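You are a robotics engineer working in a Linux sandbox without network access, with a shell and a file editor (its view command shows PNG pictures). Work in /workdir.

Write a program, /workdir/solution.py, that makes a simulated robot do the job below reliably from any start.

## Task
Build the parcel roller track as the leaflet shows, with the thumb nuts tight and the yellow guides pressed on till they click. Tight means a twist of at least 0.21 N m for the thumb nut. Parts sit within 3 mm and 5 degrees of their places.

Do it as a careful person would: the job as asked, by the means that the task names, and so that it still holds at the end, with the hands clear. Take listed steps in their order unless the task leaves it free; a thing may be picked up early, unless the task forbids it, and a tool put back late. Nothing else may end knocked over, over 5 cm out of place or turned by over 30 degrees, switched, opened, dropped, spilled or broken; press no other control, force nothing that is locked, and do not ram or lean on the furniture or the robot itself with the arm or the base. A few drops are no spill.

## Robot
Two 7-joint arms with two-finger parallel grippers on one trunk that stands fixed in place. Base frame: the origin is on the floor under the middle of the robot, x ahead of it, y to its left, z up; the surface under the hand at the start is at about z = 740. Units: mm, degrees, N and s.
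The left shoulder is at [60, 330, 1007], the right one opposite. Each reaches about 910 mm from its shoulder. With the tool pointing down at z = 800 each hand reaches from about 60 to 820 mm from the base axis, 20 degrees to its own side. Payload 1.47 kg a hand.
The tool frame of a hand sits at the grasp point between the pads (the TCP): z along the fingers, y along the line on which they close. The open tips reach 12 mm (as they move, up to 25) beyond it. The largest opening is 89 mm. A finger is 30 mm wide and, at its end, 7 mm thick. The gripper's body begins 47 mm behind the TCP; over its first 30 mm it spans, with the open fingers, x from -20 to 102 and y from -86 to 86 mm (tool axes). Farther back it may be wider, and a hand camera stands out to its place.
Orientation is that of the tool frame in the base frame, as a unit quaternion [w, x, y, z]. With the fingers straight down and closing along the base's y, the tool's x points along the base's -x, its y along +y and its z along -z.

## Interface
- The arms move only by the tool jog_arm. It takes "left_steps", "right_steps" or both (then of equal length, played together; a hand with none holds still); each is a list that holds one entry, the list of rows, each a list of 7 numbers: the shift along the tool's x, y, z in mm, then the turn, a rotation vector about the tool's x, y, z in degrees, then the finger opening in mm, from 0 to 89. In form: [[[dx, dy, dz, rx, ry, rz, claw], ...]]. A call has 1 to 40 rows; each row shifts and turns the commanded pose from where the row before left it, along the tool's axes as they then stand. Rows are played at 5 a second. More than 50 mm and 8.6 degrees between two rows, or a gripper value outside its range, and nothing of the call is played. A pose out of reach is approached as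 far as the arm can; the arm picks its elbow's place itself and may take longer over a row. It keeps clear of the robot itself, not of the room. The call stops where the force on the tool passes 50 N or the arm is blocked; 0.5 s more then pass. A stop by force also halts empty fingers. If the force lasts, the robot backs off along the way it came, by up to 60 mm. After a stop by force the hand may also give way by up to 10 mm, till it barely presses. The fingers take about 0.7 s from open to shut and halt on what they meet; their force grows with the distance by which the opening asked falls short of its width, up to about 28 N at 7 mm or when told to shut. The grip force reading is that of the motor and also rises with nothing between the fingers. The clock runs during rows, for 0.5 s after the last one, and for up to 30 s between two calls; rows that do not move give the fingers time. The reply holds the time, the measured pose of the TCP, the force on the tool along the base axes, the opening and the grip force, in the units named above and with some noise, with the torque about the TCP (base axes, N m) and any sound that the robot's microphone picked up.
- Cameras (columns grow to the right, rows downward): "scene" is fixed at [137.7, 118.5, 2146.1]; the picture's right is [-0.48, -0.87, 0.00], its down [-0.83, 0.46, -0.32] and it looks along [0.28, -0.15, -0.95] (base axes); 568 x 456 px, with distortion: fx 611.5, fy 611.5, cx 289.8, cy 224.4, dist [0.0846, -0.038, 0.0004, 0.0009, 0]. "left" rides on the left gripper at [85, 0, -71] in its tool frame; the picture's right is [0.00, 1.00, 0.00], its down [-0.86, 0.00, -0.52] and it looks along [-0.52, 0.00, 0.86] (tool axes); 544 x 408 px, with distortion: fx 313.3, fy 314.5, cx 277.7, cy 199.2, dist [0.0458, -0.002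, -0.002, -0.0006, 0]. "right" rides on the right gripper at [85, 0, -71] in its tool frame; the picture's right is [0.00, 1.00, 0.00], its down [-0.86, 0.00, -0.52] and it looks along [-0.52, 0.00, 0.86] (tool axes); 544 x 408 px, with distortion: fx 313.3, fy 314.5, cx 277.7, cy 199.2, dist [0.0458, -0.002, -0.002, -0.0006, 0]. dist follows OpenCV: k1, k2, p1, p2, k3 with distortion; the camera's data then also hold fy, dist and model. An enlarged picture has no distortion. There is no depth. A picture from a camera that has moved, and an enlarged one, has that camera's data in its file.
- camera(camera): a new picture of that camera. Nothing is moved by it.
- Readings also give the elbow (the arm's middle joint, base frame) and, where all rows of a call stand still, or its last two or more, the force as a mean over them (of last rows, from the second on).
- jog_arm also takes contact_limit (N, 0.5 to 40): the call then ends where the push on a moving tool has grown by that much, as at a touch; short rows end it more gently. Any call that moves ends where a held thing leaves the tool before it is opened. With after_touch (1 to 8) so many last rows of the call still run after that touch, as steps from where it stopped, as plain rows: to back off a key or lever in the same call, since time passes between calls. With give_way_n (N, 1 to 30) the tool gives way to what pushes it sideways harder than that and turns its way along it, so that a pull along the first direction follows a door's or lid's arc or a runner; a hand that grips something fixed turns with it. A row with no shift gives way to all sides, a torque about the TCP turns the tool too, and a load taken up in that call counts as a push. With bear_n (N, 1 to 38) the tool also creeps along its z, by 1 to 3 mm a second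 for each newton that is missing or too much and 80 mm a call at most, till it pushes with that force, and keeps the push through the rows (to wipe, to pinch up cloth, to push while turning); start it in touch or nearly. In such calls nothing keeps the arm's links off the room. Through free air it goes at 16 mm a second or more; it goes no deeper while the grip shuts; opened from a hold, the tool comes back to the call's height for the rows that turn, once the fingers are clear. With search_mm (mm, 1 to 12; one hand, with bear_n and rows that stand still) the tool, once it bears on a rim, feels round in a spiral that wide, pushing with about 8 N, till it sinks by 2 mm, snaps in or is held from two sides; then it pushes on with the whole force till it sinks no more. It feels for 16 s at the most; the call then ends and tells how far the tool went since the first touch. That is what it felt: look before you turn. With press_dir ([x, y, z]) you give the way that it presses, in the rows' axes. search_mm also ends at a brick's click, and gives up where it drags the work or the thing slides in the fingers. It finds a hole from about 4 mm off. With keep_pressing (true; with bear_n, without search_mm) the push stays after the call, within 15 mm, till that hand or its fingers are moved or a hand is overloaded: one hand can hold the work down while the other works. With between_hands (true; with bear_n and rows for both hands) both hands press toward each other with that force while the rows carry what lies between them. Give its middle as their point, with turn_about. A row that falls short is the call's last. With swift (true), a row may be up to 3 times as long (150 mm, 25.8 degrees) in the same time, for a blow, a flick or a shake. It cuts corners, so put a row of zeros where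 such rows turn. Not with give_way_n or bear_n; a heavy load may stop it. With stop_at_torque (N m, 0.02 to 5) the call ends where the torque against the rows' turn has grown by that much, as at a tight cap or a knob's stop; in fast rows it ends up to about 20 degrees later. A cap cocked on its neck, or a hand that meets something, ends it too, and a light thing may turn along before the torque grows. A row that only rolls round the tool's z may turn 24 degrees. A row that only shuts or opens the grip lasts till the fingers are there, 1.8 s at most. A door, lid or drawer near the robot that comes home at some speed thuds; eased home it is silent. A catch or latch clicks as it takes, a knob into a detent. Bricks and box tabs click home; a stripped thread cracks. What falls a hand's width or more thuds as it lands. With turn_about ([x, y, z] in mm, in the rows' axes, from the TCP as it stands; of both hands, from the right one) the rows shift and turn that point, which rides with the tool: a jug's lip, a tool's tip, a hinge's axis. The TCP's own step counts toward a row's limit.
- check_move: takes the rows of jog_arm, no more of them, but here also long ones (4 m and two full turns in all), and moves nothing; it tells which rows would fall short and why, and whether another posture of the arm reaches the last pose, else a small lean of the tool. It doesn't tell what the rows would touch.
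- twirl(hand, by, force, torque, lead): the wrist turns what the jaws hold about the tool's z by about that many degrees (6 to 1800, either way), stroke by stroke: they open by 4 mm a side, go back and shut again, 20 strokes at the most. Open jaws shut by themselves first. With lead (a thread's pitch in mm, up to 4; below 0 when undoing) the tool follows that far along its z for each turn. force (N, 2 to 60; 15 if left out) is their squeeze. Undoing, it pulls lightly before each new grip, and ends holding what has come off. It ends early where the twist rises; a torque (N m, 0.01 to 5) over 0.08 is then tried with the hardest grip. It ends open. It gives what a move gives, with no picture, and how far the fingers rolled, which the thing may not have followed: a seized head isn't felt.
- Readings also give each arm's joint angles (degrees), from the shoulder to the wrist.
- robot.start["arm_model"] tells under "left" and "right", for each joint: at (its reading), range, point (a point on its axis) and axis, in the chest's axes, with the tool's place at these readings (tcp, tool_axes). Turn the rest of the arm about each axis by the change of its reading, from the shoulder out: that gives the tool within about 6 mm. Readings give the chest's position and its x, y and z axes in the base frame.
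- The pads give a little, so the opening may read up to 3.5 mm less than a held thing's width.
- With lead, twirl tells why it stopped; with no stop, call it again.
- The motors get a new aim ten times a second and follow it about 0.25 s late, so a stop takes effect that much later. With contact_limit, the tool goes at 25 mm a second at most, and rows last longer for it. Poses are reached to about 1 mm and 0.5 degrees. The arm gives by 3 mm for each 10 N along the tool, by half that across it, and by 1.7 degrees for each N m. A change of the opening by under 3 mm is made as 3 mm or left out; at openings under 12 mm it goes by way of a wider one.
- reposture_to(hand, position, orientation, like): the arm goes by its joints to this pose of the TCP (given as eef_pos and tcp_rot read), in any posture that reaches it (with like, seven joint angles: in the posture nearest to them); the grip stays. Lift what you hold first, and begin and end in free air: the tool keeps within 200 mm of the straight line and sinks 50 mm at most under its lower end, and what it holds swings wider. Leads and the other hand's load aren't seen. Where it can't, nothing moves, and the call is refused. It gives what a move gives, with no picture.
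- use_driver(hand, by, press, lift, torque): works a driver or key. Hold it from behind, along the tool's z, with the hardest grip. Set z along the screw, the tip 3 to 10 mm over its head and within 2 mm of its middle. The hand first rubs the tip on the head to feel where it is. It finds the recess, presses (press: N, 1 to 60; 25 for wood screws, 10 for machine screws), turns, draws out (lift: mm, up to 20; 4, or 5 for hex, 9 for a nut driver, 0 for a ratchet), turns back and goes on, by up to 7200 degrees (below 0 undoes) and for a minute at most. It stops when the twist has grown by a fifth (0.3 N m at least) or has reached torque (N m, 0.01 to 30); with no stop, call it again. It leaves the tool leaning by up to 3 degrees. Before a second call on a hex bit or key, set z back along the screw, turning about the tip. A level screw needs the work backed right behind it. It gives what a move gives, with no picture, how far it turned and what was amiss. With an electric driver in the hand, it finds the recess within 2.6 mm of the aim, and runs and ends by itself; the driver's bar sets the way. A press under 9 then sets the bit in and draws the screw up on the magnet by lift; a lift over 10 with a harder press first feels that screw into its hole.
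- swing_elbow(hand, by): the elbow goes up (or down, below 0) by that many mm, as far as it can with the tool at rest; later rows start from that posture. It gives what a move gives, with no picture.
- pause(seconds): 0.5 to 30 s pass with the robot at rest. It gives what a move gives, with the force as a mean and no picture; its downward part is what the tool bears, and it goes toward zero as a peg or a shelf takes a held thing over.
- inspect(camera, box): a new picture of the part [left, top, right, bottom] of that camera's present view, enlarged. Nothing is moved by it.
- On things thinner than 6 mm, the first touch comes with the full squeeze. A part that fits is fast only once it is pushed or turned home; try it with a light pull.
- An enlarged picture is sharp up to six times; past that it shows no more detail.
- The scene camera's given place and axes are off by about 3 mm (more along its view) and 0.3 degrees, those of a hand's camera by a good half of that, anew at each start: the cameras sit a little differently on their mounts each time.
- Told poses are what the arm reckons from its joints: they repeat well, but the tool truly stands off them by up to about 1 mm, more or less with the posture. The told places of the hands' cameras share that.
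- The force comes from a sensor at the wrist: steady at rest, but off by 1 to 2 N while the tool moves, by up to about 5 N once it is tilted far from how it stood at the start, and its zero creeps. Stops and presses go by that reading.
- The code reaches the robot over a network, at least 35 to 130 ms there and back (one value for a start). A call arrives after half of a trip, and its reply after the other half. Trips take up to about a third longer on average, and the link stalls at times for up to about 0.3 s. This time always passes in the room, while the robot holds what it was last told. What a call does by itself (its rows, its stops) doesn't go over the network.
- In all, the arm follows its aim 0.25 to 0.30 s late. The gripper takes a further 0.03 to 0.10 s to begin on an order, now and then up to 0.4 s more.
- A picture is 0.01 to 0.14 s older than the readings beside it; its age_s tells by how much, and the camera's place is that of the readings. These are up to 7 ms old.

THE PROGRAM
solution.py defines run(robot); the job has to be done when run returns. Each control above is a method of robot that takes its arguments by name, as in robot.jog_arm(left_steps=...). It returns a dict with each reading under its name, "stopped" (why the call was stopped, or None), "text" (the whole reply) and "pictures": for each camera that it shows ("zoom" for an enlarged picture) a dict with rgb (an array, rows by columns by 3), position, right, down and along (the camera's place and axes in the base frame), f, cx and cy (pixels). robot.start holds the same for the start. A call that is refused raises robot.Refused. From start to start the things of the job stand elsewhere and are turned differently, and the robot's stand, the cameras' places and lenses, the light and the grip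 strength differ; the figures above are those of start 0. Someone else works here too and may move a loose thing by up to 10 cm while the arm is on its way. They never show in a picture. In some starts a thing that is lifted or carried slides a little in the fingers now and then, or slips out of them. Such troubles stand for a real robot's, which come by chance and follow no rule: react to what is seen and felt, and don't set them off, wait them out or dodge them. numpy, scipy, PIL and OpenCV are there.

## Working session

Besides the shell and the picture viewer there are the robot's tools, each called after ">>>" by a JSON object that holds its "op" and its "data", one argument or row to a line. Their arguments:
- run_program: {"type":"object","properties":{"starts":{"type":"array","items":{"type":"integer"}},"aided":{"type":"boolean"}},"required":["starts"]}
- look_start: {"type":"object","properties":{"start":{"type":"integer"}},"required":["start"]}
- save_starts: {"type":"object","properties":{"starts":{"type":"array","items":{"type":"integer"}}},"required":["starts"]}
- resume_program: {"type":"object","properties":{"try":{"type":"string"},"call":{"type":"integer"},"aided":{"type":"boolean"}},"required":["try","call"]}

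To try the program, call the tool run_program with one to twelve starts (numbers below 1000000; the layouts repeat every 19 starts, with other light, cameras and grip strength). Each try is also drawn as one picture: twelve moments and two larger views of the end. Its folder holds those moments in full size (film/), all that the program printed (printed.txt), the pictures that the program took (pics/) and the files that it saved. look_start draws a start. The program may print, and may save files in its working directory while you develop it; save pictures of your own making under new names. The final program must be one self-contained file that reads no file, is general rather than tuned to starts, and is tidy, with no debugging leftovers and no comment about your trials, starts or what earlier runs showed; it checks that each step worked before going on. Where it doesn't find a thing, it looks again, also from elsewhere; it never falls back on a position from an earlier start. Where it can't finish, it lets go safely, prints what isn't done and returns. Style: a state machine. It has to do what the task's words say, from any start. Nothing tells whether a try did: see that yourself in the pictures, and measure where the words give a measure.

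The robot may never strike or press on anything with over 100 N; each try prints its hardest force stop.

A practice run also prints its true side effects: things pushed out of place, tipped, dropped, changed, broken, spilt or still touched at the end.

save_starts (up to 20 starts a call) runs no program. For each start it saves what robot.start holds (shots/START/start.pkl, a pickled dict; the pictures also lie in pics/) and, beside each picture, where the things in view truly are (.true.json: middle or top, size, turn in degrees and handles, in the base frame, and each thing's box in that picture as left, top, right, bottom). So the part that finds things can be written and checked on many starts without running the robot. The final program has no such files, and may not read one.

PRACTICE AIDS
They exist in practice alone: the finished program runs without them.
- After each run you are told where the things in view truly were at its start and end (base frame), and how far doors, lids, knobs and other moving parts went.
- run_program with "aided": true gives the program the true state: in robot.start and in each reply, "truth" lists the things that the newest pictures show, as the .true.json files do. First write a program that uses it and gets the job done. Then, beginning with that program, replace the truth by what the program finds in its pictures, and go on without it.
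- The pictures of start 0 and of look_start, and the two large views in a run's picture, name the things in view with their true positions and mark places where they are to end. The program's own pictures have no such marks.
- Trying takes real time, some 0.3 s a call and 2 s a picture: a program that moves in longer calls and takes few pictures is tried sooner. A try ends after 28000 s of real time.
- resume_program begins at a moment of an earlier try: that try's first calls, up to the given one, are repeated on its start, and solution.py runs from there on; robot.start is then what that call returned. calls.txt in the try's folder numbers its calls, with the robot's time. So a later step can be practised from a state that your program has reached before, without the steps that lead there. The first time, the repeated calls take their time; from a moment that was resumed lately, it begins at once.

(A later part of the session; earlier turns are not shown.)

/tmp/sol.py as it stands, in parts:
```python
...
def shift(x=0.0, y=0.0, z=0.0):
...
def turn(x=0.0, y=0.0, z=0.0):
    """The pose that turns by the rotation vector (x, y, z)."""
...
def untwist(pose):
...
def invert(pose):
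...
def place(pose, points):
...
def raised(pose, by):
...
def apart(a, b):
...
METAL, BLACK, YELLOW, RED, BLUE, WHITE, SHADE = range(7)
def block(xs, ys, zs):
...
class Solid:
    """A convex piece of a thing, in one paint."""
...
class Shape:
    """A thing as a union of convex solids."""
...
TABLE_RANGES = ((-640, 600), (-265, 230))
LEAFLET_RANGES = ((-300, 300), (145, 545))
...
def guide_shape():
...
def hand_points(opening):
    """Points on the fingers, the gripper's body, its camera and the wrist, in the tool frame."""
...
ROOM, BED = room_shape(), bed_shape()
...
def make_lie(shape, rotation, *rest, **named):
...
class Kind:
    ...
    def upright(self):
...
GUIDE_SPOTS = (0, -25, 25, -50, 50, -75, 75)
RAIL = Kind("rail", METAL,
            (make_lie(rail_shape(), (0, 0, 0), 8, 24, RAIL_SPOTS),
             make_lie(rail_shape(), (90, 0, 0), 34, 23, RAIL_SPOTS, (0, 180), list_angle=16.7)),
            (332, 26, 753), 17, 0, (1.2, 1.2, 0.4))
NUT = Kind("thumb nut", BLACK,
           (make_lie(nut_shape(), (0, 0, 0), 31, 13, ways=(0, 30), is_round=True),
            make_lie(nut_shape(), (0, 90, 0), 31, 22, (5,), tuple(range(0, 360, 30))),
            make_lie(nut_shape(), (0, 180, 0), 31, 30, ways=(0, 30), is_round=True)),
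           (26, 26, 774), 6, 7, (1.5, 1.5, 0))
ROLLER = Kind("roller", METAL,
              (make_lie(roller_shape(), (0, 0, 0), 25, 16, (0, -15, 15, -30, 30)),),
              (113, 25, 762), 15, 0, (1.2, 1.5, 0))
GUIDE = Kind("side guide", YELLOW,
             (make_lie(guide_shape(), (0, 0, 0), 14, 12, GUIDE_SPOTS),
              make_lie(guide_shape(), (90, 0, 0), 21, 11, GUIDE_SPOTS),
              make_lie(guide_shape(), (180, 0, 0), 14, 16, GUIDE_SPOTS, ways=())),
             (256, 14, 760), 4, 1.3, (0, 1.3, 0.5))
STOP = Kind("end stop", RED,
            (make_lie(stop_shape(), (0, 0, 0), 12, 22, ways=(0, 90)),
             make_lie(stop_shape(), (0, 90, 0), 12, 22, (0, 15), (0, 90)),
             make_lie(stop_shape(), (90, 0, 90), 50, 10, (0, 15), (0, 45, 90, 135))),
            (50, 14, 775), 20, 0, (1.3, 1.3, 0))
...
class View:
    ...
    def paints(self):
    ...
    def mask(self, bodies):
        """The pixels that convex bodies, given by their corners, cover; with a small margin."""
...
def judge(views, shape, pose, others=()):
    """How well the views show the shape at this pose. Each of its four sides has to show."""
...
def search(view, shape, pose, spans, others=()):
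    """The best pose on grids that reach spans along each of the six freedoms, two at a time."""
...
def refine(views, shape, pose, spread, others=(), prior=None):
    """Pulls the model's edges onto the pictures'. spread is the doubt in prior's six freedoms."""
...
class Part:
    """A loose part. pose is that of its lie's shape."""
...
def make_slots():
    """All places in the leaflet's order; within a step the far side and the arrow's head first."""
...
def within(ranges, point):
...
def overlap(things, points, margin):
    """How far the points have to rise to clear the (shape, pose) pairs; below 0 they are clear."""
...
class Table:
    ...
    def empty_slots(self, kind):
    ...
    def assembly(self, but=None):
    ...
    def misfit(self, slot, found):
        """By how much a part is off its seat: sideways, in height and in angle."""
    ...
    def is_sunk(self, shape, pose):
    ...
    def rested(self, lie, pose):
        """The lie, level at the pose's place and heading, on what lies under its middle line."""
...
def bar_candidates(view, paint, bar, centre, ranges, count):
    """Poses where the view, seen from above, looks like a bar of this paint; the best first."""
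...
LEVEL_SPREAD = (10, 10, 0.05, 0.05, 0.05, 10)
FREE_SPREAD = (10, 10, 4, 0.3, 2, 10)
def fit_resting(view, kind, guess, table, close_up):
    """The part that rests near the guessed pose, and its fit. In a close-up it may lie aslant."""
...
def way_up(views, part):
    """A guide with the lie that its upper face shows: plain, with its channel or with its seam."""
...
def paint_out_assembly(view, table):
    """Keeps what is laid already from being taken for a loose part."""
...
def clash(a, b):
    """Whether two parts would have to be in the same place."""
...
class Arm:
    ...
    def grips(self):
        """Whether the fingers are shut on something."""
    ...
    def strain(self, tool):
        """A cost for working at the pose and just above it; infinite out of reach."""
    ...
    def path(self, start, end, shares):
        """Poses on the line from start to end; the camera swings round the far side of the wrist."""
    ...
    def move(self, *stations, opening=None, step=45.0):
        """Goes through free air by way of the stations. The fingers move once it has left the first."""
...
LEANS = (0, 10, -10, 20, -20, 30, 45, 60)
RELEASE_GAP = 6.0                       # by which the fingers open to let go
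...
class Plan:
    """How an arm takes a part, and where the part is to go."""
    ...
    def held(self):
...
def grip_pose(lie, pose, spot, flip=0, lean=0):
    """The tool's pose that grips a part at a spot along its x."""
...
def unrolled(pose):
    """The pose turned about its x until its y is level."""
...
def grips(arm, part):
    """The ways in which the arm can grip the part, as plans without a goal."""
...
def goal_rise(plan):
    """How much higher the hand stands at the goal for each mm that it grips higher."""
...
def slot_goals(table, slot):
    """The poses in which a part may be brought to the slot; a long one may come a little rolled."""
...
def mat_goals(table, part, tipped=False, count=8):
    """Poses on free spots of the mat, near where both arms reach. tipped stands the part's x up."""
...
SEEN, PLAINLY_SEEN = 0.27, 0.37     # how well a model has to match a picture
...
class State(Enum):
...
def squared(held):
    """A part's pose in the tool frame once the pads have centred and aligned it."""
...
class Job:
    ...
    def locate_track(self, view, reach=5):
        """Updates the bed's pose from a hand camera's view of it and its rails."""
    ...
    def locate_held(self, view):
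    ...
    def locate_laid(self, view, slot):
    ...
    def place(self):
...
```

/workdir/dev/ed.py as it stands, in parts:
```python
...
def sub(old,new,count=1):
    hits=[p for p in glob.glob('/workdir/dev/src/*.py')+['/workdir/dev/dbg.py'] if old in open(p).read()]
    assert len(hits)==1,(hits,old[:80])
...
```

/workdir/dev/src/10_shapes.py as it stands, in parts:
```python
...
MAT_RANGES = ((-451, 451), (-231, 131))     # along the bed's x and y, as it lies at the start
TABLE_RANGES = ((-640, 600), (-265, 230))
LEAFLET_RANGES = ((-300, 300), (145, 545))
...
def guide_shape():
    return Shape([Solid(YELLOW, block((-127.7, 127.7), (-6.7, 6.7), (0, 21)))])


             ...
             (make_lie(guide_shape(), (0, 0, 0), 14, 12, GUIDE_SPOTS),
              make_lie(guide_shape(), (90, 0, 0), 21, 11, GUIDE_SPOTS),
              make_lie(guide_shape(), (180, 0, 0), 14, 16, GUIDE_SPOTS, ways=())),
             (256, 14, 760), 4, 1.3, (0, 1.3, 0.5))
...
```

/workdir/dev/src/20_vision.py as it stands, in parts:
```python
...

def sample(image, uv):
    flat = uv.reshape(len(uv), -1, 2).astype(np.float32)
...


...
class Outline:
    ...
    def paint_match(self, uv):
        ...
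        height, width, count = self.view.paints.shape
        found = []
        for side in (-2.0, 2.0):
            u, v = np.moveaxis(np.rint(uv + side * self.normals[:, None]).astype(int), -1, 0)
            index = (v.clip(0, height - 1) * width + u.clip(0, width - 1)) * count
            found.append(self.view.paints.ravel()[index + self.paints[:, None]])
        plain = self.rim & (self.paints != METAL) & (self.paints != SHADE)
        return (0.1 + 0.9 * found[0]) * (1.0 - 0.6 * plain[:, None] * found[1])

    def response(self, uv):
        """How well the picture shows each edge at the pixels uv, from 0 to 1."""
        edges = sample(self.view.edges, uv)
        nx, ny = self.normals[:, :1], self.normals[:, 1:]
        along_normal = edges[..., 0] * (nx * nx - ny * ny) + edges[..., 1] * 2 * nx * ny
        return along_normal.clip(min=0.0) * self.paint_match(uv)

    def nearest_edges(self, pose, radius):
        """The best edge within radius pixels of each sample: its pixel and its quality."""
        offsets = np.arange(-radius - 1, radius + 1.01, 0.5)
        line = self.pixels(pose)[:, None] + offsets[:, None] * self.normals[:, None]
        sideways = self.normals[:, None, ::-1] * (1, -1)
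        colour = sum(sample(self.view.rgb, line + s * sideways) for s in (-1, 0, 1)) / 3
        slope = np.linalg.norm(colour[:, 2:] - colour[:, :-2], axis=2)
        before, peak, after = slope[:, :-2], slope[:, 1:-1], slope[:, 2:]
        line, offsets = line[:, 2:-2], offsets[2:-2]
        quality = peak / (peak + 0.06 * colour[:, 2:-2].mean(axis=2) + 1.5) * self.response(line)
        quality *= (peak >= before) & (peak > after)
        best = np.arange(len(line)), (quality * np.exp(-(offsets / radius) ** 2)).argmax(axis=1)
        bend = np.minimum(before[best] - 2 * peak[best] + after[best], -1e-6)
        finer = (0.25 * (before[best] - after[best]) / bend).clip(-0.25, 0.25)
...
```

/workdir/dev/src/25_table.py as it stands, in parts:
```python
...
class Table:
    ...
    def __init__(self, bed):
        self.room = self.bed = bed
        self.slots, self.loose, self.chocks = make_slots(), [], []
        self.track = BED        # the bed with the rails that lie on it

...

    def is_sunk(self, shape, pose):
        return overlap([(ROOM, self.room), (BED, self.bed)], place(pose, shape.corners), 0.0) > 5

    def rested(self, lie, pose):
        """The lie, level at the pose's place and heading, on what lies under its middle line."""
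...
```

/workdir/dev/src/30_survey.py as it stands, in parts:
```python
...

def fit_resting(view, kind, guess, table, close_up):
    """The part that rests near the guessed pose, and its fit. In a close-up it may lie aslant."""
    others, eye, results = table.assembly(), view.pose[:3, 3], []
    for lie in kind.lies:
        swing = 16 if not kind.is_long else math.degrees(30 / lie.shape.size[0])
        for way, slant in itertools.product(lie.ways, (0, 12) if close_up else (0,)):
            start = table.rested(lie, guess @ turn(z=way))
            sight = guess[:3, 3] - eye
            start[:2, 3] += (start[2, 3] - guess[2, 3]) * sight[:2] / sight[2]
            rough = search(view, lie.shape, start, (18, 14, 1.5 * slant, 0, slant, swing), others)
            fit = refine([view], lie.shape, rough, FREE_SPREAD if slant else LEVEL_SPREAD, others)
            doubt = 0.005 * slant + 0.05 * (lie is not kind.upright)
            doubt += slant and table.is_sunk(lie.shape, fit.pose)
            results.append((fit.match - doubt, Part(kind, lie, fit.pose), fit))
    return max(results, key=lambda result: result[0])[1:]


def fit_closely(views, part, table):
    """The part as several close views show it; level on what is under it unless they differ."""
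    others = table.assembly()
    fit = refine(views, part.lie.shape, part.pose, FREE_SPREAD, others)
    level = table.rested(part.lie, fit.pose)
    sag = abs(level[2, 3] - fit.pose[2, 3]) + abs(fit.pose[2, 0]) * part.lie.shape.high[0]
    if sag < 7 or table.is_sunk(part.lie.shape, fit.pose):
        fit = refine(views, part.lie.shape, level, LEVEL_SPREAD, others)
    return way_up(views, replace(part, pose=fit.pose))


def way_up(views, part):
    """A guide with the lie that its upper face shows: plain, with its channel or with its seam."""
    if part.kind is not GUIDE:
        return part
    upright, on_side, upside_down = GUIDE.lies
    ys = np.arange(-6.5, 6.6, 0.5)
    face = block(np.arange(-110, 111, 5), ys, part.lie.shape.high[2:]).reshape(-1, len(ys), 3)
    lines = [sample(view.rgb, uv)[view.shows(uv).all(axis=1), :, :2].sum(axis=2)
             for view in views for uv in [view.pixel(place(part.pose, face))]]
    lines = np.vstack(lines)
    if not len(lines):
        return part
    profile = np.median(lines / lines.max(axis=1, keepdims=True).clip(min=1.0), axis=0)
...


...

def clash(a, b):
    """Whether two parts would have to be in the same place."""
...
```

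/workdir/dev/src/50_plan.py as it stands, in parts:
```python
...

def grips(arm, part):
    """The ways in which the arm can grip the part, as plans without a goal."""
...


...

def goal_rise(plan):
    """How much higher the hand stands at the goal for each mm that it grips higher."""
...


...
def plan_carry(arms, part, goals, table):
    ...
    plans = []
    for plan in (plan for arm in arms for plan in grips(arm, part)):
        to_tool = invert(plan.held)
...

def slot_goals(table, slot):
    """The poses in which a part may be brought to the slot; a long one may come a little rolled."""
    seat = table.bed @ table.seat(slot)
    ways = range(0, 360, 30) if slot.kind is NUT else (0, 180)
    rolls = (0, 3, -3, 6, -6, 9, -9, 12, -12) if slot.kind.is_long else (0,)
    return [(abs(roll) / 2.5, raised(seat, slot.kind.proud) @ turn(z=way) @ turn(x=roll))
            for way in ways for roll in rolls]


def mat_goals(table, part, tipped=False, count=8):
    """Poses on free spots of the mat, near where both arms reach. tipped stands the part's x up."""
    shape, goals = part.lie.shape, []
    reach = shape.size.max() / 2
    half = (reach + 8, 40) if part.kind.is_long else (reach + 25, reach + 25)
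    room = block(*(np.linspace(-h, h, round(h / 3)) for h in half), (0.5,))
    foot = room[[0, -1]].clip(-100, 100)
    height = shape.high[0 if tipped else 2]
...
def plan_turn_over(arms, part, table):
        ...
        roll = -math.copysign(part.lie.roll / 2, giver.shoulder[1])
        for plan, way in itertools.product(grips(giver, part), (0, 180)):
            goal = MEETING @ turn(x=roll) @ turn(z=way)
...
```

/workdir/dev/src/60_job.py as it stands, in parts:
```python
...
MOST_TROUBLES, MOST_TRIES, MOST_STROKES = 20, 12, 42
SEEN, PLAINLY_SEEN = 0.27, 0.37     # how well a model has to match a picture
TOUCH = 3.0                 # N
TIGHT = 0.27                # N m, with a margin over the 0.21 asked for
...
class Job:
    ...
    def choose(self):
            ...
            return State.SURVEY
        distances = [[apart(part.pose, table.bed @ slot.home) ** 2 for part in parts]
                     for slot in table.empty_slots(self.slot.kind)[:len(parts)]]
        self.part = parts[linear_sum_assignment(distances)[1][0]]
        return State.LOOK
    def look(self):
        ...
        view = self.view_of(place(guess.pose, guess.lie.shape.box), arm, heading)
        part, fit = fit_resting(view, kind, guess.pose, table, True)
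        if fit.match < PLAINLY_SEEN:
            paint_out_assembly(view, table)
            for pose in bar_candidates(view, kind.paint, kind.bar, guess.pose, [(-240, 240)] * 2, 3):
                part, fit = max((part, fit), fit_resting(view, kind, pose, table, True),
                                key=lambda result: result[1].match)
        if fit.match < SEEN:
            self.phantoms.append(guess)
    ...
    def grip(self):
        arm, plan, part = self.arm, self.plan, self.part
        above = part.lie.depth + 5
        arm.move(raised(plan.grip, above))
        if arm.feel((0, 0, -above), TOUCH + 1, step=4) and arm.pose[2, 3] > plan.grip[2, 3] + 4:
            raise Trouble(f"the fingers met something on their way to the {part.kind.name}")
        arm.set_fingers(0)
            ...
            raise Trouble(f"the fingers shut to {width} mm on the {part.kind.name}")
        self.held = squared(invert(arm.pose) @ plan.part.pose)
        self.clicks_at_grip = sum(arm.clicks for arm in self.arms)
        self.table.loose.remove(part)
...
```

View /workdir/view/a.png

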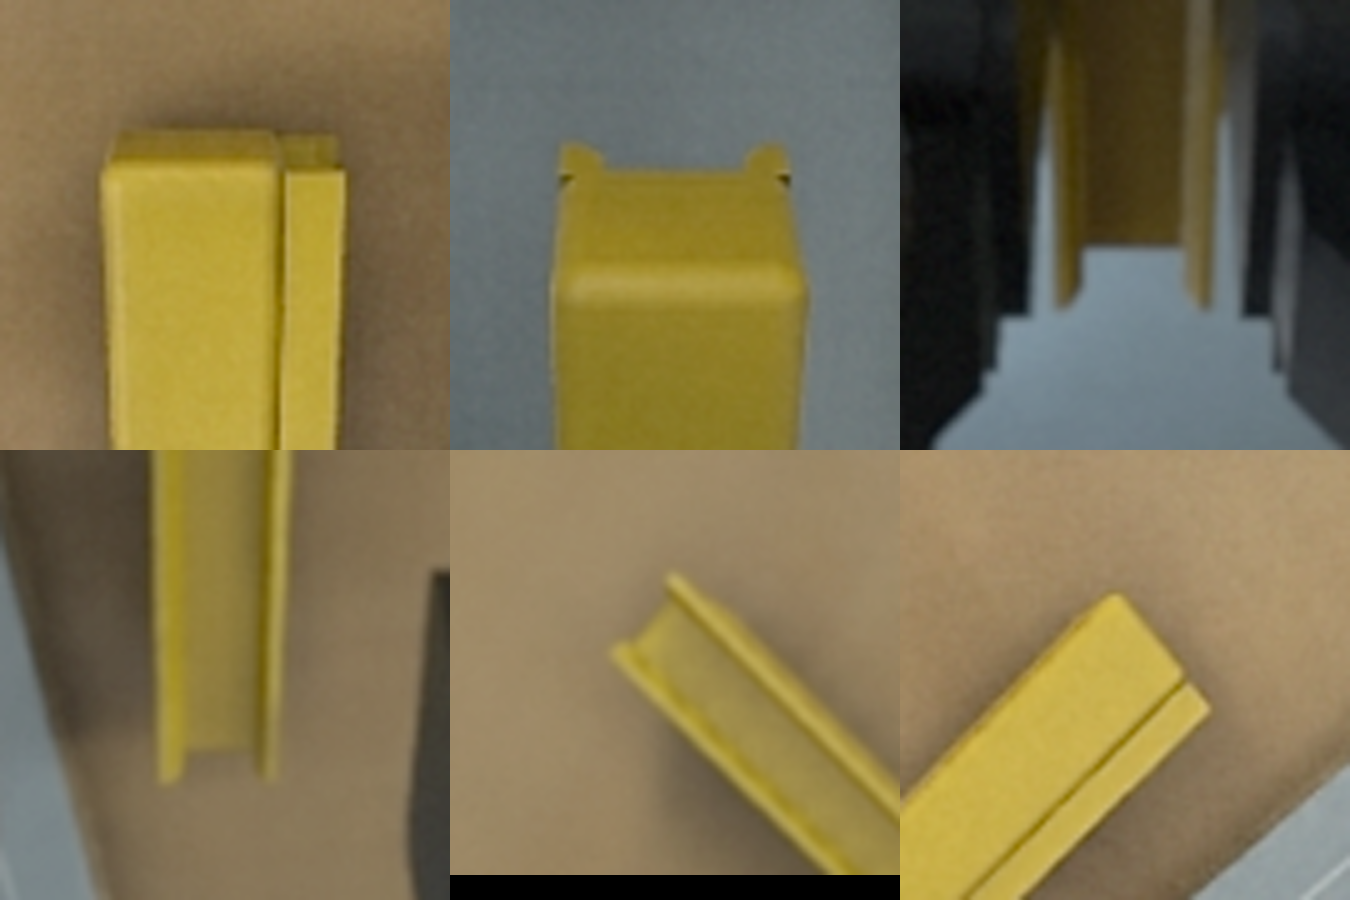

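```bash
cd /workdir/dev; cat > /tmp/e1.py <<'P'
import sys; sys.path.insert(0,'/workdir/dev')
from ed import *
sub('''    return Shape([Solid(YELLOW, block((-127.7, 127.7), (-6.7, 6.7), (0, 21)))])''',
'''    ends = (-127.7, 127.7)
    return Shape([Solid(YELLOW, block(ends, (-6.7, 6.7), (5.5, 21))),
                  *(Solid(YELLOW, block(ends, (4.3 * side, 6.7 * side), (0, 6))) for side in (-1, 1))])''')
sub('''make_lie(guide_shape(), (90, 0, 0), 21, 11, GUIDE_SPOTS),''','''make_lie(guide_shape(), (90, 0, 0), 21, 11, GUIDE_SPOTS, (0, 180)),''')
sub('''14, 16, GUIDE_SPOTS, ways=())),''','''14, 16, GUIDE_SPOTS)),''')
sub('TABLE_RANGES = ((-640, 600), (-265, 230))','TABLE_RANGES = ((-660, 660), (-330, 230))')
between('    def is_sunk(self','    def rested(','''    def bears(self, shape, pose):
        """Whether both halves of a shape at this pose lie on something, rather than over or in it."""
        things, skin = [(ROOM, self.room), *self.assembly()], shape.skin
        return all(abs(overlap(things, place(pose, skin[side * skin[:, 0] > 0]), 0.0)) < 4
                   for side in (-1, 1))

''')
between('def fit_resting(','def way_up(','''def fit_resting(view, kind, guess, table, close_up):
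    """The part that rests near the guessed pose, and its fit. In a close-up it may lie aslant."""
    others, eye, results = table.assembly(), view.pose[:3, 3], []
    for lie in kind.lies:
        swing = 16 if not kind.is_long else math.degrees(30 / lie.shape.size[0])
        for way, slant in itertools.product(lie.ways, (0, 12) if close_up else (0,)):
            start = table.rested(lie, guess @ turn(z=way))
            sight = guess[:3, 3] - eye
            start[:2, 3] += (start[2, 3] - guess[2, 3]) * sight[:2] / sight[2]
            rough = search(view, lie.shape, start, (18, 14, 1.5 * slant, 0, slant, swing), others)
            fit = refine([view], lie.shape, rough, FREE_SPREAD if slant else LEVEL_SPREAD, others)
            doubt = 0.05 * (lie is not kind.upright)
            if slant:
                doubt += 0.06 if table.bears(lie.shape, fit.pose) else 0.25
            results.append((fit.match - doubt, Part(kind, lie, fit.pose), fit))
    return max(results, key=lambda result: result[0])[1:]


def fit_best(view, kind, guesses, table, close_up):
    """The best result of fit_resting for the guesses, which are tried till one fits well."""
    best = None
    for guess in guesses:
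        part, fit = fit_resting(view, kind, guess, table, close_up)
        if best is None or fit.match > best[1].match:
            best = part, fit
        if fit.match > WELL_SEEN:
            break
    return best


def look_alikes(kind, guess):
    """The guess and, for a rail, the poses that its even row of notches can be mistaken for."""
    return [guess @ shift(x) for x in ((0, 38, -38, 76, -76) if kind is RAIL else (0,))]


def fit_closely(views, part, table):
    """The part as several close views show it; level on what is under it unless they differ."""
    others = table.assembly()
    fit = refine(views, part.lie.shape, part.pose, FREE_SPREAD, others)
    level = table.rested(part.lie, fit.pose)
    if abs(level[2, 3] - fit.pose[2, 3]) + abs(fit.pose[2, 0]) * part.lie.shape.high[0] < 7:
        fit = refine(views, part.lie.shape, level, LEVEL_SPREAD, others)
    return way_up(views, replace(part, pose=fit.pose))


''')
between('    found = []\n    for kind in (GUIDE, STOP','def clash(','''    found = []
    for kind in (GUIDE, STOP, RAIL, NUT, ROLLER):
        wanted, rated = len(table.empty_slots(kind)), []
        for guess in bar_candidates(view, kind.paint, kind.bar, table.room, TABLE_RANGES,
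                                    2 * wanted + 10) if wanted else ():
            part, fit = fit_best(view, kind, look_alikes(kind, guess), table, False)
            printed = within(LEAFLET_RANGES, place(invert(table.room), part.pose[:3, 3]))
            doubts = printed + sum(p.kind is kind and apart(p.pose, part.pose) < 15 for p in phantoms)
            if fit.amount > 10:
                rated.append((fit.match * 0.5 ** doubts, part))
            if len(surest(rated, WELL_SEEN)) == wanted:
                break
        for part in surest(rated, 0.2)[:wanted]:
            found.append(part)
            view.paints[view.mask([place(part.pose, part.lie.shape.corners)]) > 0] = 0.0
    return found


def surest(rated, least):
    """Of (sureness, part) pairs the parts above least that do not clash, the surest first."""
    chosen = []
    for sureness, part in sorted(rated, key=lambda entry: -entry[0]):
        if sureness > least and not any(clash(part, other) for other in chosen):
            chosen.append(part)
    return chosen


''')
sub('''SEEN, PLAINLY_SEEN = 0.27, 0.37     # how well a model has to match a picture
''','')
sub('''def sample(image, uv):''','''SEEN, PLAINLY_SEEN, WELL_SEEN = 0.27, 0.37, 0.45     # degrees to which a model matches a picture


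def sample(image, uv):''')
sub('''        part, fit = fit_resting(view, kind, guess.pose, table, True)
        if fit.match < PLAINLY_SEEN:
            paint_out_assembly(view, table)
            for pose in bar_candidates(view, kind.paint, kind.bar, guess.pose, [(-240, 240)] * 2, 3):
                part, fit = max((part, fit), fit_resting(view, kind, pose, table, True),
                                key=lambda result: result[1].match)
''','''        part, fit = fit_best(view, kind, look_alikes(kind, guess.pose), table, True)
        if fit.match < PLAINLY_SEEN:
            paint_out_assembly(view, table)
            nearby = bar_candidates(view, kind.paint, kind.bar, guess.pose, [(-240, 240)] * 2, 3)
            part, fit = fit_best(view, kind, [*nearby, guess.pose], table, True)
''')
# planning
between('def grips(arm, part):','def goal_rise(','''def grips(arm, part, table):
    """The ways in which the arm can grip the part, as plans without a goal."""
    lie = part.lie
    for way in range(0, 180, 30) if lie.is_round else (0,):
        turned = replace(part, pose=unrolled(part.pose @ turn(z=way)))
        for spot, flip, lean in itertools.product(lie.spots, (0, 180), LEANS):
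            grip = grip_pose(lie, turned.pose, spot, flip, lean)
            failures = sum(apart(grip, failed) < 18 and abs(grip[:3, 1] @ failed[:3, 1]) > 0.95
                           for failed in table.failed_grips)
            cost = arm.strain(grip) + abs(spot) / 22 + abs(lean) / 15 + 0.5 * arm.parked + 3 * failures
            if cost < math.inf:
                yield Plan(arm, turned, grip, None, cost)


def make_room(plan, things, goal_things=None):
    """Sets the plan's opening and lifts its grip so that the hand is clear. Returns whether it is."""
    lie, lean = plan.part.lie, math.asin(min(1.0, abs(plan.held[2, 0])))
    least = max(0.0, overlap([(lie.shape, plan.part.pose)], place(plan.grip, hand_points(lie.width + 7)), 2.5))
    if goal_things:
        hand = place(plan.goal @ invert(plan.held), hand_points(lie.width + RELEASE_GAP))
        least = max(least, overlap(goal_things, hand, 0.5) / max(goal_rise(plan), 1e-3))
    for gap, spare in ((20, 6), (13, 6), (8, 6), (8, 0)):
        hands = np.vstack([hand_points(lie.width + more) for more in (0, gap, gap + spare)])
        lift = max(least, overlap(things, place(plan.grip, hands), 1.0))
        if lift <= 15 * math.sin(lean) + 2:
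            plan.grip, plan.opening = raised(plan.grip, lift), lie.width + gap
            plan.cost += lift / 4 + (spare == 0)
            return True
    return False


''')
sub('for plan in grips(arm, part)):','for plan in grips(arm, part, table)):')
sub('itertools.product(grips(giver, part), (0, 180))','itertools.product(grips(giver, part, table), (0, 180))')
sub('self.slots, self.loose, self.chocks = make_slots(), [], []','self.slots, self.loose, self.chocks, self.failed_grips = make_slots(), [], [], []')
between('def slot_goals(','def mat_goals(','''def slot_goals(table, slot):
    """The poses in which a part may be brought to the slot.

    To gain reach, a long one may come a little rolled about its foot.
    """
    seat = raised(table.bed @ table.seat(slot), slot.kind.proud)
    foot = shift(z=slot.kind.upright.shape.low[2] + 2)
    ways = range(0, 360, 30) if slot.kind is NUT else (0, 180)
    rolls = np.arange(-15, 15.1, 1.5) if slot.kind.is_long else (0,)
    return [(abs(roll) / 4 + roll ** 2 / 20, seat @ turn(z=way) @ foot @ turn(x=roll) @ invert(foot))
            for way in ways for roll in rolls]


''')
sub('foot = room[[0, -1]].clip(-100, 100)','foot = room[[0, -1]].clip(-140, 140)')
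sub('''        distances = [[apart(part.pose, table.bed @ slot.home) ** 2 for part in parts]
                     for slot in table.empty_slots(self.slot.kind)[:len(parts)]]
''','''        distances = [[apart(part.pose, table.bed @ slot.home) ** 2 * (1.2 if slot is self.slot else 1)
                      for part in parts] for slot in table.empty_slots(self.slot.kind)[:len(parts)]]
''')
sub('''        above = part.lie.depth + 5
        arm.move(raised(plan.grip, above))
''','''        above = part.lie.depth + 5
        self.table.failed_grips.append(plan.grip)
        arm.move(raised(plan.grip, above))
''')
sub('''        self.held = squared(invert(arm.pose) @ plan.part.pose)
''','''        self.table.failed_grips.pop()
        self.held = squared(invert(arm.pose) @ plan.part.pose)
''')
P
python /tmp/e1.py; cd /workdir; (timeout 550 python /tmp/tp.py 1 5 4 11 14 8 > /tmp/tp_a.txt 2>&1 &) ; timeout 550 python /tmp/t4.py 2>&1 | cut -c1-200 | grep -v '^     '; cat /tmp/tp_a.txt
```

```text
6 15 [] 8s
16 14 ['rail', 'roller'] 22s
18 16 ['roller', 'roller', 'roller'] 8s
1 16 [] 8s
11 16 [] 7s
14 16 [] 8s
4 16 [] 7s
1 | 1s | rail:l s-95 l20 r9 o20 c17 | rail:r s0 l10 r0 o20 c3 |  nut:r s-0 l20 r0 o20 c3 Tr16 |  nut:r s-0 l0 r0 o20 c1 Tr0 |  nut:l s-0 l20 r0 o20 c3 Tl16 |  nut:l s0 l0 r0 o20 c1 Tl0 | ller:l s-30 l20 r0 o20 c5 | ller:l s-30 l20 r0 o20 c4 | ller:l s-30 l10 r0 o20 c3 | ller:l s-15 l10 r0 o20 c3 | ller:l s0 l10 r0 o20 c2 | ller:l s-30 l0 r0 o20 c2 | ller:l s0 l10 r0 o20 c2 | uide:r s75 l30 r12 o8 c22 Pl30 | uide:r s0 l10 r0 o20 c3 Pl0 | stop:r s-0 l10 r0 o20 c2 Pr10
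5 | 1s | rail:r s0 l0 r0 o20 c2 | rail:r s0 l0 r0 o20 c1 |  nut:r s-0 l0 r0 o20 c1 Tr0 |  nut:r s-0 l0 r0 o20 c1 Tl0 |  nut:l s-0 l0 r0 o20 c1 Tl0 |  nut:l s-0 l0 r0 o20 c1 Tr0 | ller:l s-15 l0 r0 o20 c2 | ller:l s0 l0 r0 o20 c1 | ller:l s0 l0 r0 o20 c1 | ller:l s0 l0 r0 o20 c1 | ller:l s0 l0 r0 o20 c1 | ller:l s0 l0 r0 o20 c1 | ller:l s0 l0 r0 o20 c1 | uide:r s0 l0 r0 o20 c2 Pr0 | uide:r s0 l0 r0 o20 c2 Pr0 | stop:r s0 l0 r0 o20 c1 Pr0
4 | 1s | rail:r s0 l0 r0 o20 c2 | rail:r s0 l0 r0 o20 c2 |  nut:r s-0 l0 r0 o20 c1 Tr0 |  nut:r s-0 l0 r0 o20 c1 Tr0 |  nut:l s-0 l0 r0 o20 c1 Tl0 |  nut:r s0 l0 r0 o20 c1 Tr0 | ller:l s-30 l20 r0 o20 c4 | ller:r s0 l0 r0 o20 c1 | ller:l s0 l10 r0 o20 c3 | ller:l s-15 l0 r0 o20 c2 | ller:l s0 l0 r0 o20 c1 | ller:l s0 l0 r0 o20 c1 | ller:l s0 l0 r0 o20 c1 | uide:r s0 l0 r0 o20 c2 Pr0 | uide:rTURN_OVER s-75 l10 r45 o8 c2 Pr0 | stop:r s0 l0 r0 o20 c1 Pr0
11 | 1s | rail:r s0 l10 r3 o20 c5 | rail:r s0 l0 r0 o20 c2 |  nut:r s0 l10 r0 o20 c2 Tr4 |  nut:r s-0 l0 r0 o20 c1 Tr0 |  nut:l s-0 l10 r0 o20 c2 Tl8 |  nut:l s-0 l0 r0 o20 c1 Tl0 | ller:l s-30 l30 r2 o20 c6 | ller:r s0 l0 r0 o20 c2 | ller:l s-30 l20 r0 o20 c4 | ller:l s-30 l10 r0 o20 c3 | ller:l s0 l10 r0 o20 c2 | ller:l s-15 l0 r0 o20 c2 | ller:l s0 l0 r0 o20 c1 | uide:r s-0 l20 r2 o20 c6 Pr20 | uide:rTURN_OVER s75 l0 r90 o13 c0 Pr0 | stop:r s0 l0 r0 o20 c1 Pr0
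14 | 1s | rail:r s0 l0 r0 o20 c2 | rail:r s0 l0 r0 o20 c2 |  nut:r s-0 l0 r0 o20 c1 Tr0 |  nut:r s-0 l0 r0 o20 c1 Tr0 |  nut:l s-0 l0 r0 o20 c1 Tl0 |  nut:l s-0 l0 r0 o20 c1 Tr0 | ller:l s-30 l20 r0 o20 c4 | ller:r s0 l0 r0 o20 c1 | ller:l s0 l10 r0 o20 c3 | ller:l s-15 l0 r0 o20 c2 | ller:l s0 l0 r0 o20 c1 | ller:l s0 l0 r0 o20 c1 | ller:l s0 l0 r0 o20 c1 | uide:r s0 l0 r0 o20 c2 Pr0 | uide:r s-0 l0 r0 o20 c2 Pr0 | stop:r s0 l0 r0 o20 c1 Pr0
8 | 1s | rail:r s0 l0 r0 o20 c3 | rail:r s0 l0 r0 o20 c2 |  nut:r s-0 l0 r0 o20 c1 Tr0 |  nut:r s-0 l0 r0 o20 c1 Tr0 |  nut:l s0 l20 r0 o20 c3 Tr16 |  nut:l s-0 l0 r0 o20 c1 Tl0 | ller:r s-30 l20 r0 o20 c4 | ller:r s0 l0 r0 o20 c1 | ller:r s-30 l30 r0 o20 c6 | ller:r s0 l0 r0 o20 c1 | ller:l s-30 l20 r0 o20 c4 | ller:r s0 l10 r0 o20 c3 | ller:l s-15 l10 r0 o20 c3 | uide:r s0 l0 r2 o20 c4 Pr10 | uide:r s-0 l0 r0 o20 c2 Pr0 | stop:r s0 l0 r0 o20 c1 Pr0
```

```bash
cd /workdir; timeout 550 python /tmp/t4.py 2>&1 | cut -c1-330 | head -20
```

```text
6 15 [] 8s
     side guide 0.82 0.83
     end stop 0.58
     rail 0.66 0.20(466) 0.22(464) 0.17(464) 0.19L1(492) 0.16(469) 0.16(20) 0.18(24) 0.14(44) 0.12(62) 0.14(68) 0.64
     thumb nut 0.87 0.75 0.80 0.73
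     roller 0.26(520) 0.56 0.52 0.51 0.52 0.64 0.27(30) 0.20(24) 0.27(30) 0.27(24) 0.26(25) 0.52 0.20(75) 0.21(58) 0.19(58) 0.17(28) 0.16(506) 0.19(42) 0.20(42) 0.21(16) 0.56 0.13(599) 0.31(19) 0.30(17)
16 14 ['rail', 'roller'] 23s
     side guide 0.77 0.76
     end stop 0.74L1(3)
     rail 0.66 0.13(64) 0.12(75) 0.14(65) 0.09(89) 0.09(81) 0.19(642) 0.17(640) 0.16(644) 0.13(639) 0.13(650) 0.28(532) 0.17(523) 0.18(533) 0.15(522) 0.16(538) 0.22(584) 0.21(582) 0.14(589) 0.19L1(593) 0.18(595) 0.29L1(11) 0.27L1(37) 0.30L1(29) 0.21L1(82) 0.28L1(66) 0.14(44) 0.20L1(21) 0.13(73) 0.11(16) 0.10(129) 0.21(731) 0.23L
     thumb nut 0.89 0.84 0.84 0.78
     roller 0.56 0.50 0.21(459) 0.22(180) 0.38(7) 0.24(182) 0.20(57) 0.49 0.19(78) 0.17(41) 0.26(195) 0.20(41) 0.17(87) 0.13(26) 0.33(32) 0.17(361) 0.49 0.18(557) 0.19(29) 0.09(29) 0.10(24) 0.12(569) 0.14(599) 0.15(86)
18 16 ['roller', 'roller', 'roller'] 8s
     side guide 0.57 0.49
     end stop 0.11(19) 0.13(14) 0.58
     rail 0.68 0.68
     thumb nut 0.86 0.85 0.69 0.76
     roller 0.52 0.49 0.50 0.38(17) 0.22(25) 0.38(17) 0.20(25) 0.53 0.21(47) 0.16(29) 0.18(20) 0.15(29) 0.19(75) 0.20(41) 0.17(90) 0.13(627) 0.14(439) 0.26(39) 0.20(37) 0.08(388) 0.29(41) 0.20(41) 0.15(6) 0.24(174)
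1 16 [] 8s
     side guide 0.63 0.49
```

View /workdir/view/a.png

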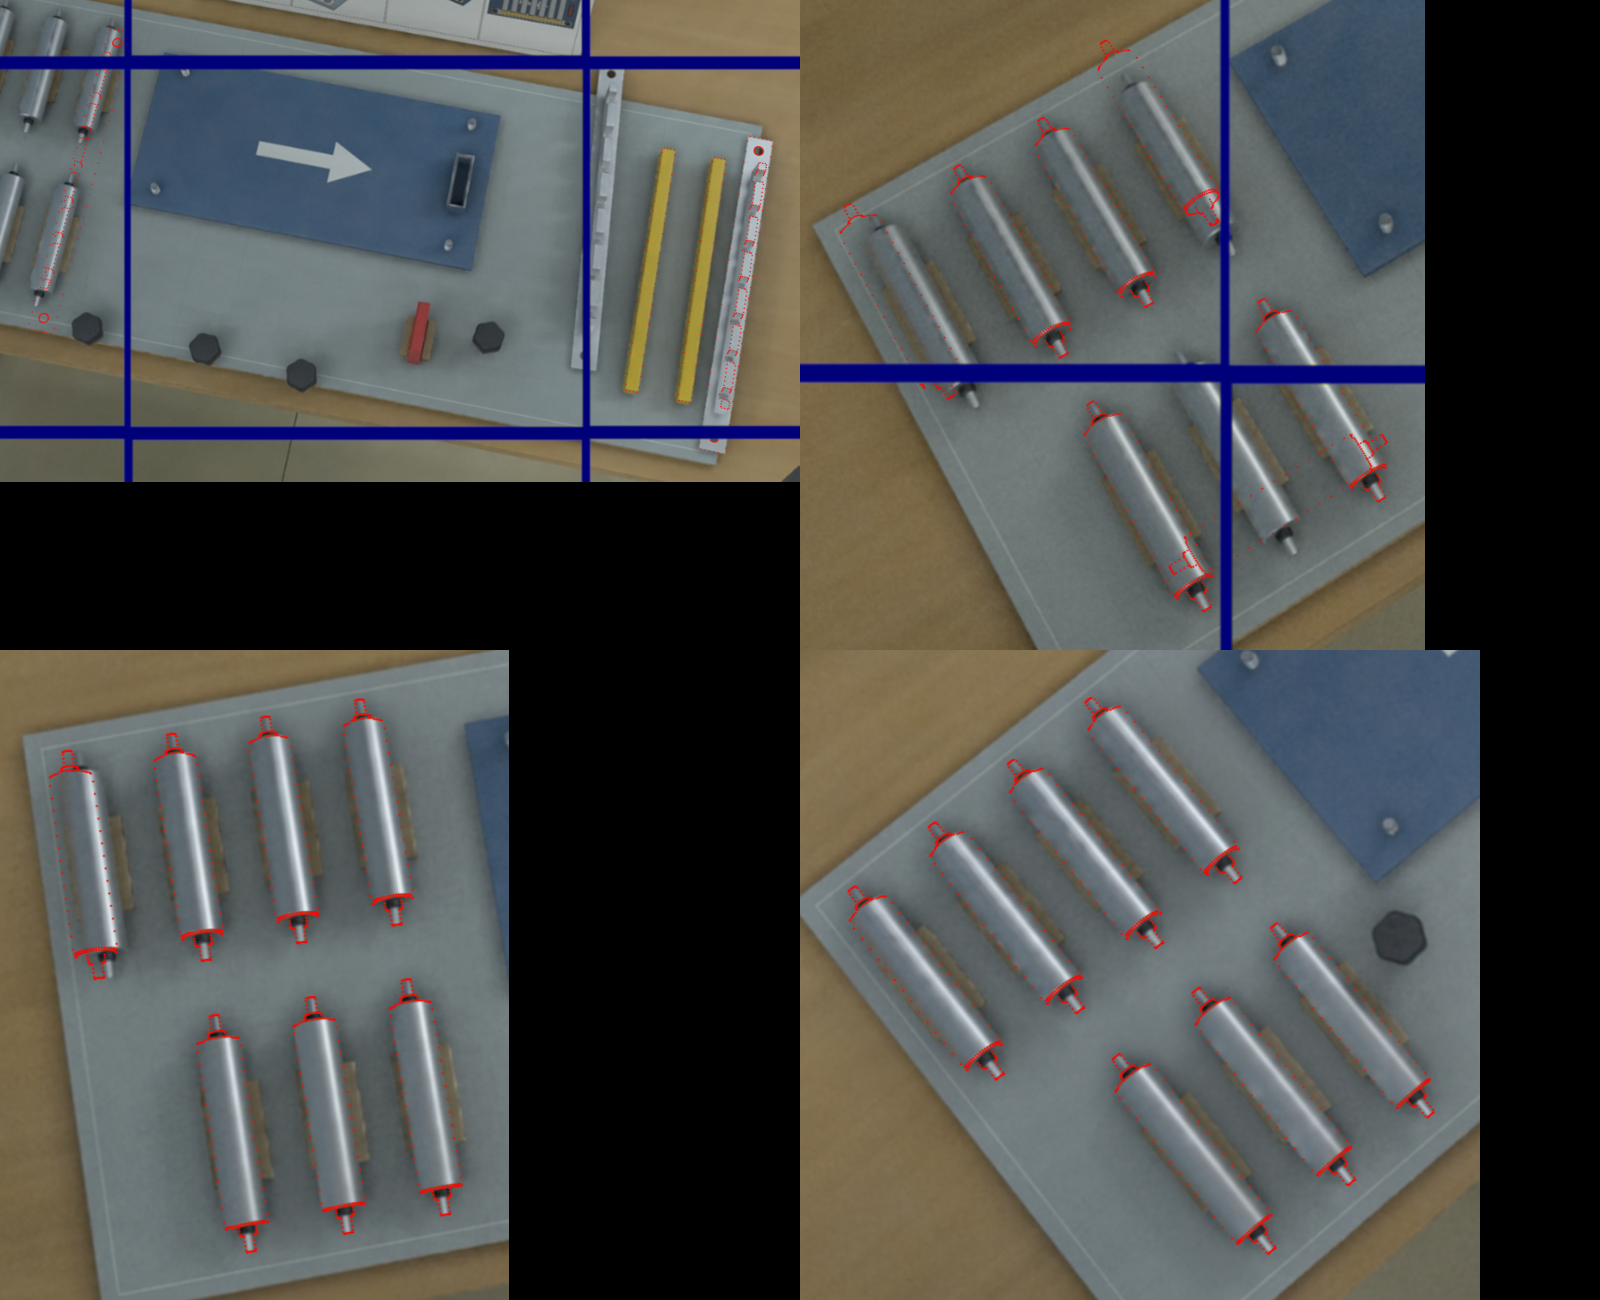

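```bash
cd /workdir; cat > /tmp/g3.py <<'P'
import sys; sys.path.insert(0,'/workdir/dev')
from vt import *
import sol
ims=[]
for run in sys.argv[1:]:
  for c in looks(run):
    job,state=snap(run,c)
    if not job.slot or job.slot.kind is not GUIDE: continue
    v=getview(run,c); T=job.table
    if state is State.LOOK:
        p,f=fit_best(v,GUIDE,[job.part.pose],T,True); q=fit_closely([v],p,T)
        tr=min((t for t in v.truth if 'guide' in t['name']),key=lambda t:math.dist(t['centre'],q.pose[:3,3]))
        print(run,c,state.name,f'{f.match:.2f}',GUIDE.lies.index(p.lie),GUIDE.lies.index(q.lie),show(q.pose),tr['centre'],tr['tilt'])
    elif state is State.APPROACH:
        part=job.part; shape=part.lie.shape
        rough=search(v,shape,part.pose,(0,5,0,0,0,2)); fit=refine([v],shape,rough,(0.1,*LEVEL_SPREAD[1:]))
        print(run,c,state.name,f'{fit.match:.2f}',untwist(invert(part.pose)@fit.pose))
    elif state in (State.PLACE,State.TURN_OVER,State.SET_DOWN):
        class A: pose=v.tool
        job.arm=A; h=job.held; ok=job.locate_held(v); f=judge([v],job.part.lie.shape,v.tool@job.held)
        print(run,c,state.name,ok,f'{f.match:.2f}',untwist(invert(h)@job.held)); 
        if state is not State.PLACE: ims.append(draw(v,[(job.part.lie.shape,v.tool@job.held)]))
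    elif state is State.CHECK:
        job.locate_track(v); F=job.locate_laid(v,job.slot); f=judge([v],GUIDE.upright.shape,T.bed@F,T.assembly(but=job.slot))
        print(run,c,state.name,f'{f.match:.2f}',np.round(T.misfit(job.slot,F),1))
sheet(ims,2,cell=(800,600))
P
python /tmp/g3.py 019_start4 019_start11 019_start9
```

```text
019_start4 206 LOOK 0.62 0 0 [ 583.97 -426.06  759.5    -0.      0.     -0.07] [585.0, -425.0, 759.0] 0
019_start4 208 APPROACH 0.35 [ 0.    0.18 -0.   -0.   -0.    0.05]
019_start4 213 PLACE True 0.62 [ 0.    0.08 -0.47 -0.    0.46  0.02]
019_start4 218 CHECK 0.65 [0.3 1.1 0.3]
019_start4 229 LOOK 0.76 1 1 [ 566.13 -542.9   746.7     0.      0.      3.37] [566.0, -543.0, 747.0] 90
019_start4 231 APPROACH 0.64 [-0.02  0.21 -0.   -0.   -0.    0.03]
019_start4 249 LOOK 0.76 1 1 [ 566.14 -542.63  746.7     0.      0.      3.4 ] [566.0, -543.0, 747.0] 90
019_start4 251 APPROACH 0.68 [-0.01  0.06 -0.    0.   -0.   -0.01]
019_start4 269 LOOK 0.76 1 1 [ 566.2  -542.44  746.7     0.      0.      3.41] [566.0, -543.0, 747.0] 90
019_start4 271 APPROACH 0.63 [-0.03 -0.   -0.   -0.   -0.   -0.  ]
019_start4 289 LOOK 0.77 1 1 [ 566.23 -542.69  746.7     0.      0.      3.35] [566.0, -543.0, 747.0] 90
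019_start4 291 APPROACH 0.69 [-0.01 -0.21 -0.    0.   -0.    0.04]
019_start4 309 LOOK 0.77 1 1 [ 566.16 -542.52  746.7     0.      0.      3.39] [566.0, -543.0, 747.0] 90
019_start4 311 APPROACH 0.71 [-0.01 -0.01 -0.    0.   -0.    0.02]
019_start4 329 LOOK 0.77 1 1 [ 566.38 -542.68  746.7     0.      0.      3.38] [566.0, -543.0, 747.0] 90
019_start4 331 APPROACH 0.39 [ 0.    1.51 -0.   -0.    0.    0.04]
019_start11 253 LOOK 0.59 0 0 [ 707.95 -455.8   759.5     0.     -0.      9.55] [709.0, -456.0, 759.0] 0
019_start11 255 APPROACH 0.64 [ 0.   -0.36 -0.    0.    0.   -0.01]
019_start11 260 PLACE True 0.64 [ 0.   -0.08 -0.08  0.    0.07 -0.03]
019_start11 265 CHECK 0.56 [0.6 0.9 0.3]
019_start11 277 LOOK 0.51 2 2 [ 705.62 -559.28  750.5    -0.      0.     -8.92] [705.0, -560.0, 750.0] 180
019_start11 279 APPROACH 0.37 [ 0.   -1.12  0.   -0.    0.   -0.09]
019_start11 285 TURN_OVER False 0.12 [0. 0. 0. 0. 0. 0.]
019_start11 293 SET_DOWN False 0.10 [0. 0. 0. 0. 0. 0.]
019_start11 299 LOOK 0.68 0 0 [634.97 254.17 759.5   -0.     0.   -90.32] [635.0, 253.0, 759.0] 0
019_start11 301 APPROACH 0.73 [ 0.   -0.47  0.   -0.   -0.    0.06]
019_start11 306 PLACE True 0.59 [ 0.   -0.39  0.23  0.   -0.21 -0.15]
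019_start11 311 CHECK 0.64 [0.7 1.2 0.6]
019_start11 329 CHECK 0.75 [0.6 0.7 0.6]
019_start11 347 CHECK 0.74 [0.5 0.7 0.6]
019_start11 365 CHECK 0.75 [0.6 0.7 0.6]
019_start9 231 LOOK 0.60 0 0 [ 571.16 -530.93  759.5    -0.     -0.      6.01] [571.0, -531.0, 759.0] 0
019_start9 233 APPROACH 0.55 [-0.    0.22 -0.    0.   -0.   -0.01]
019_start9 238 PLACE True 0.66 [ 0.   -0.01 -0.23  0.    0.22 -0.03]
019_start9 243 CHECK 0.59 [1.  0.9 0.3]
019_start9 254 LOOK 0.63 0 0 [ 535.19 -474.97  759.5     0.     -0.      0.  ] [535.0, -475.0, 759.0] 0
019_start9 256 APPROACH 0.53 [-0.    0.33 -0.   -0.   -0.    0.06]
019_start9 261 PLACE True 0.61 [ 0.    0.26 -0.18 -0.    0.28  0.03]
019_start9 266 CHECK 0.68 [0.4 1.  0.2]
019_start9 284 CHECK 0.71 [0.2 0.9 0.1]
019_start9 302 CHECK 0.70 [0.2 0.9 0.1]
019_start9 320 CHECK 0.70 [0.2 0.9 0.1]
019_start9 338 CHECK 0.72 [0.2 0.9 0.2]
019_start9 356 CHECK 0.72 [0.1 1.  0.2]
```

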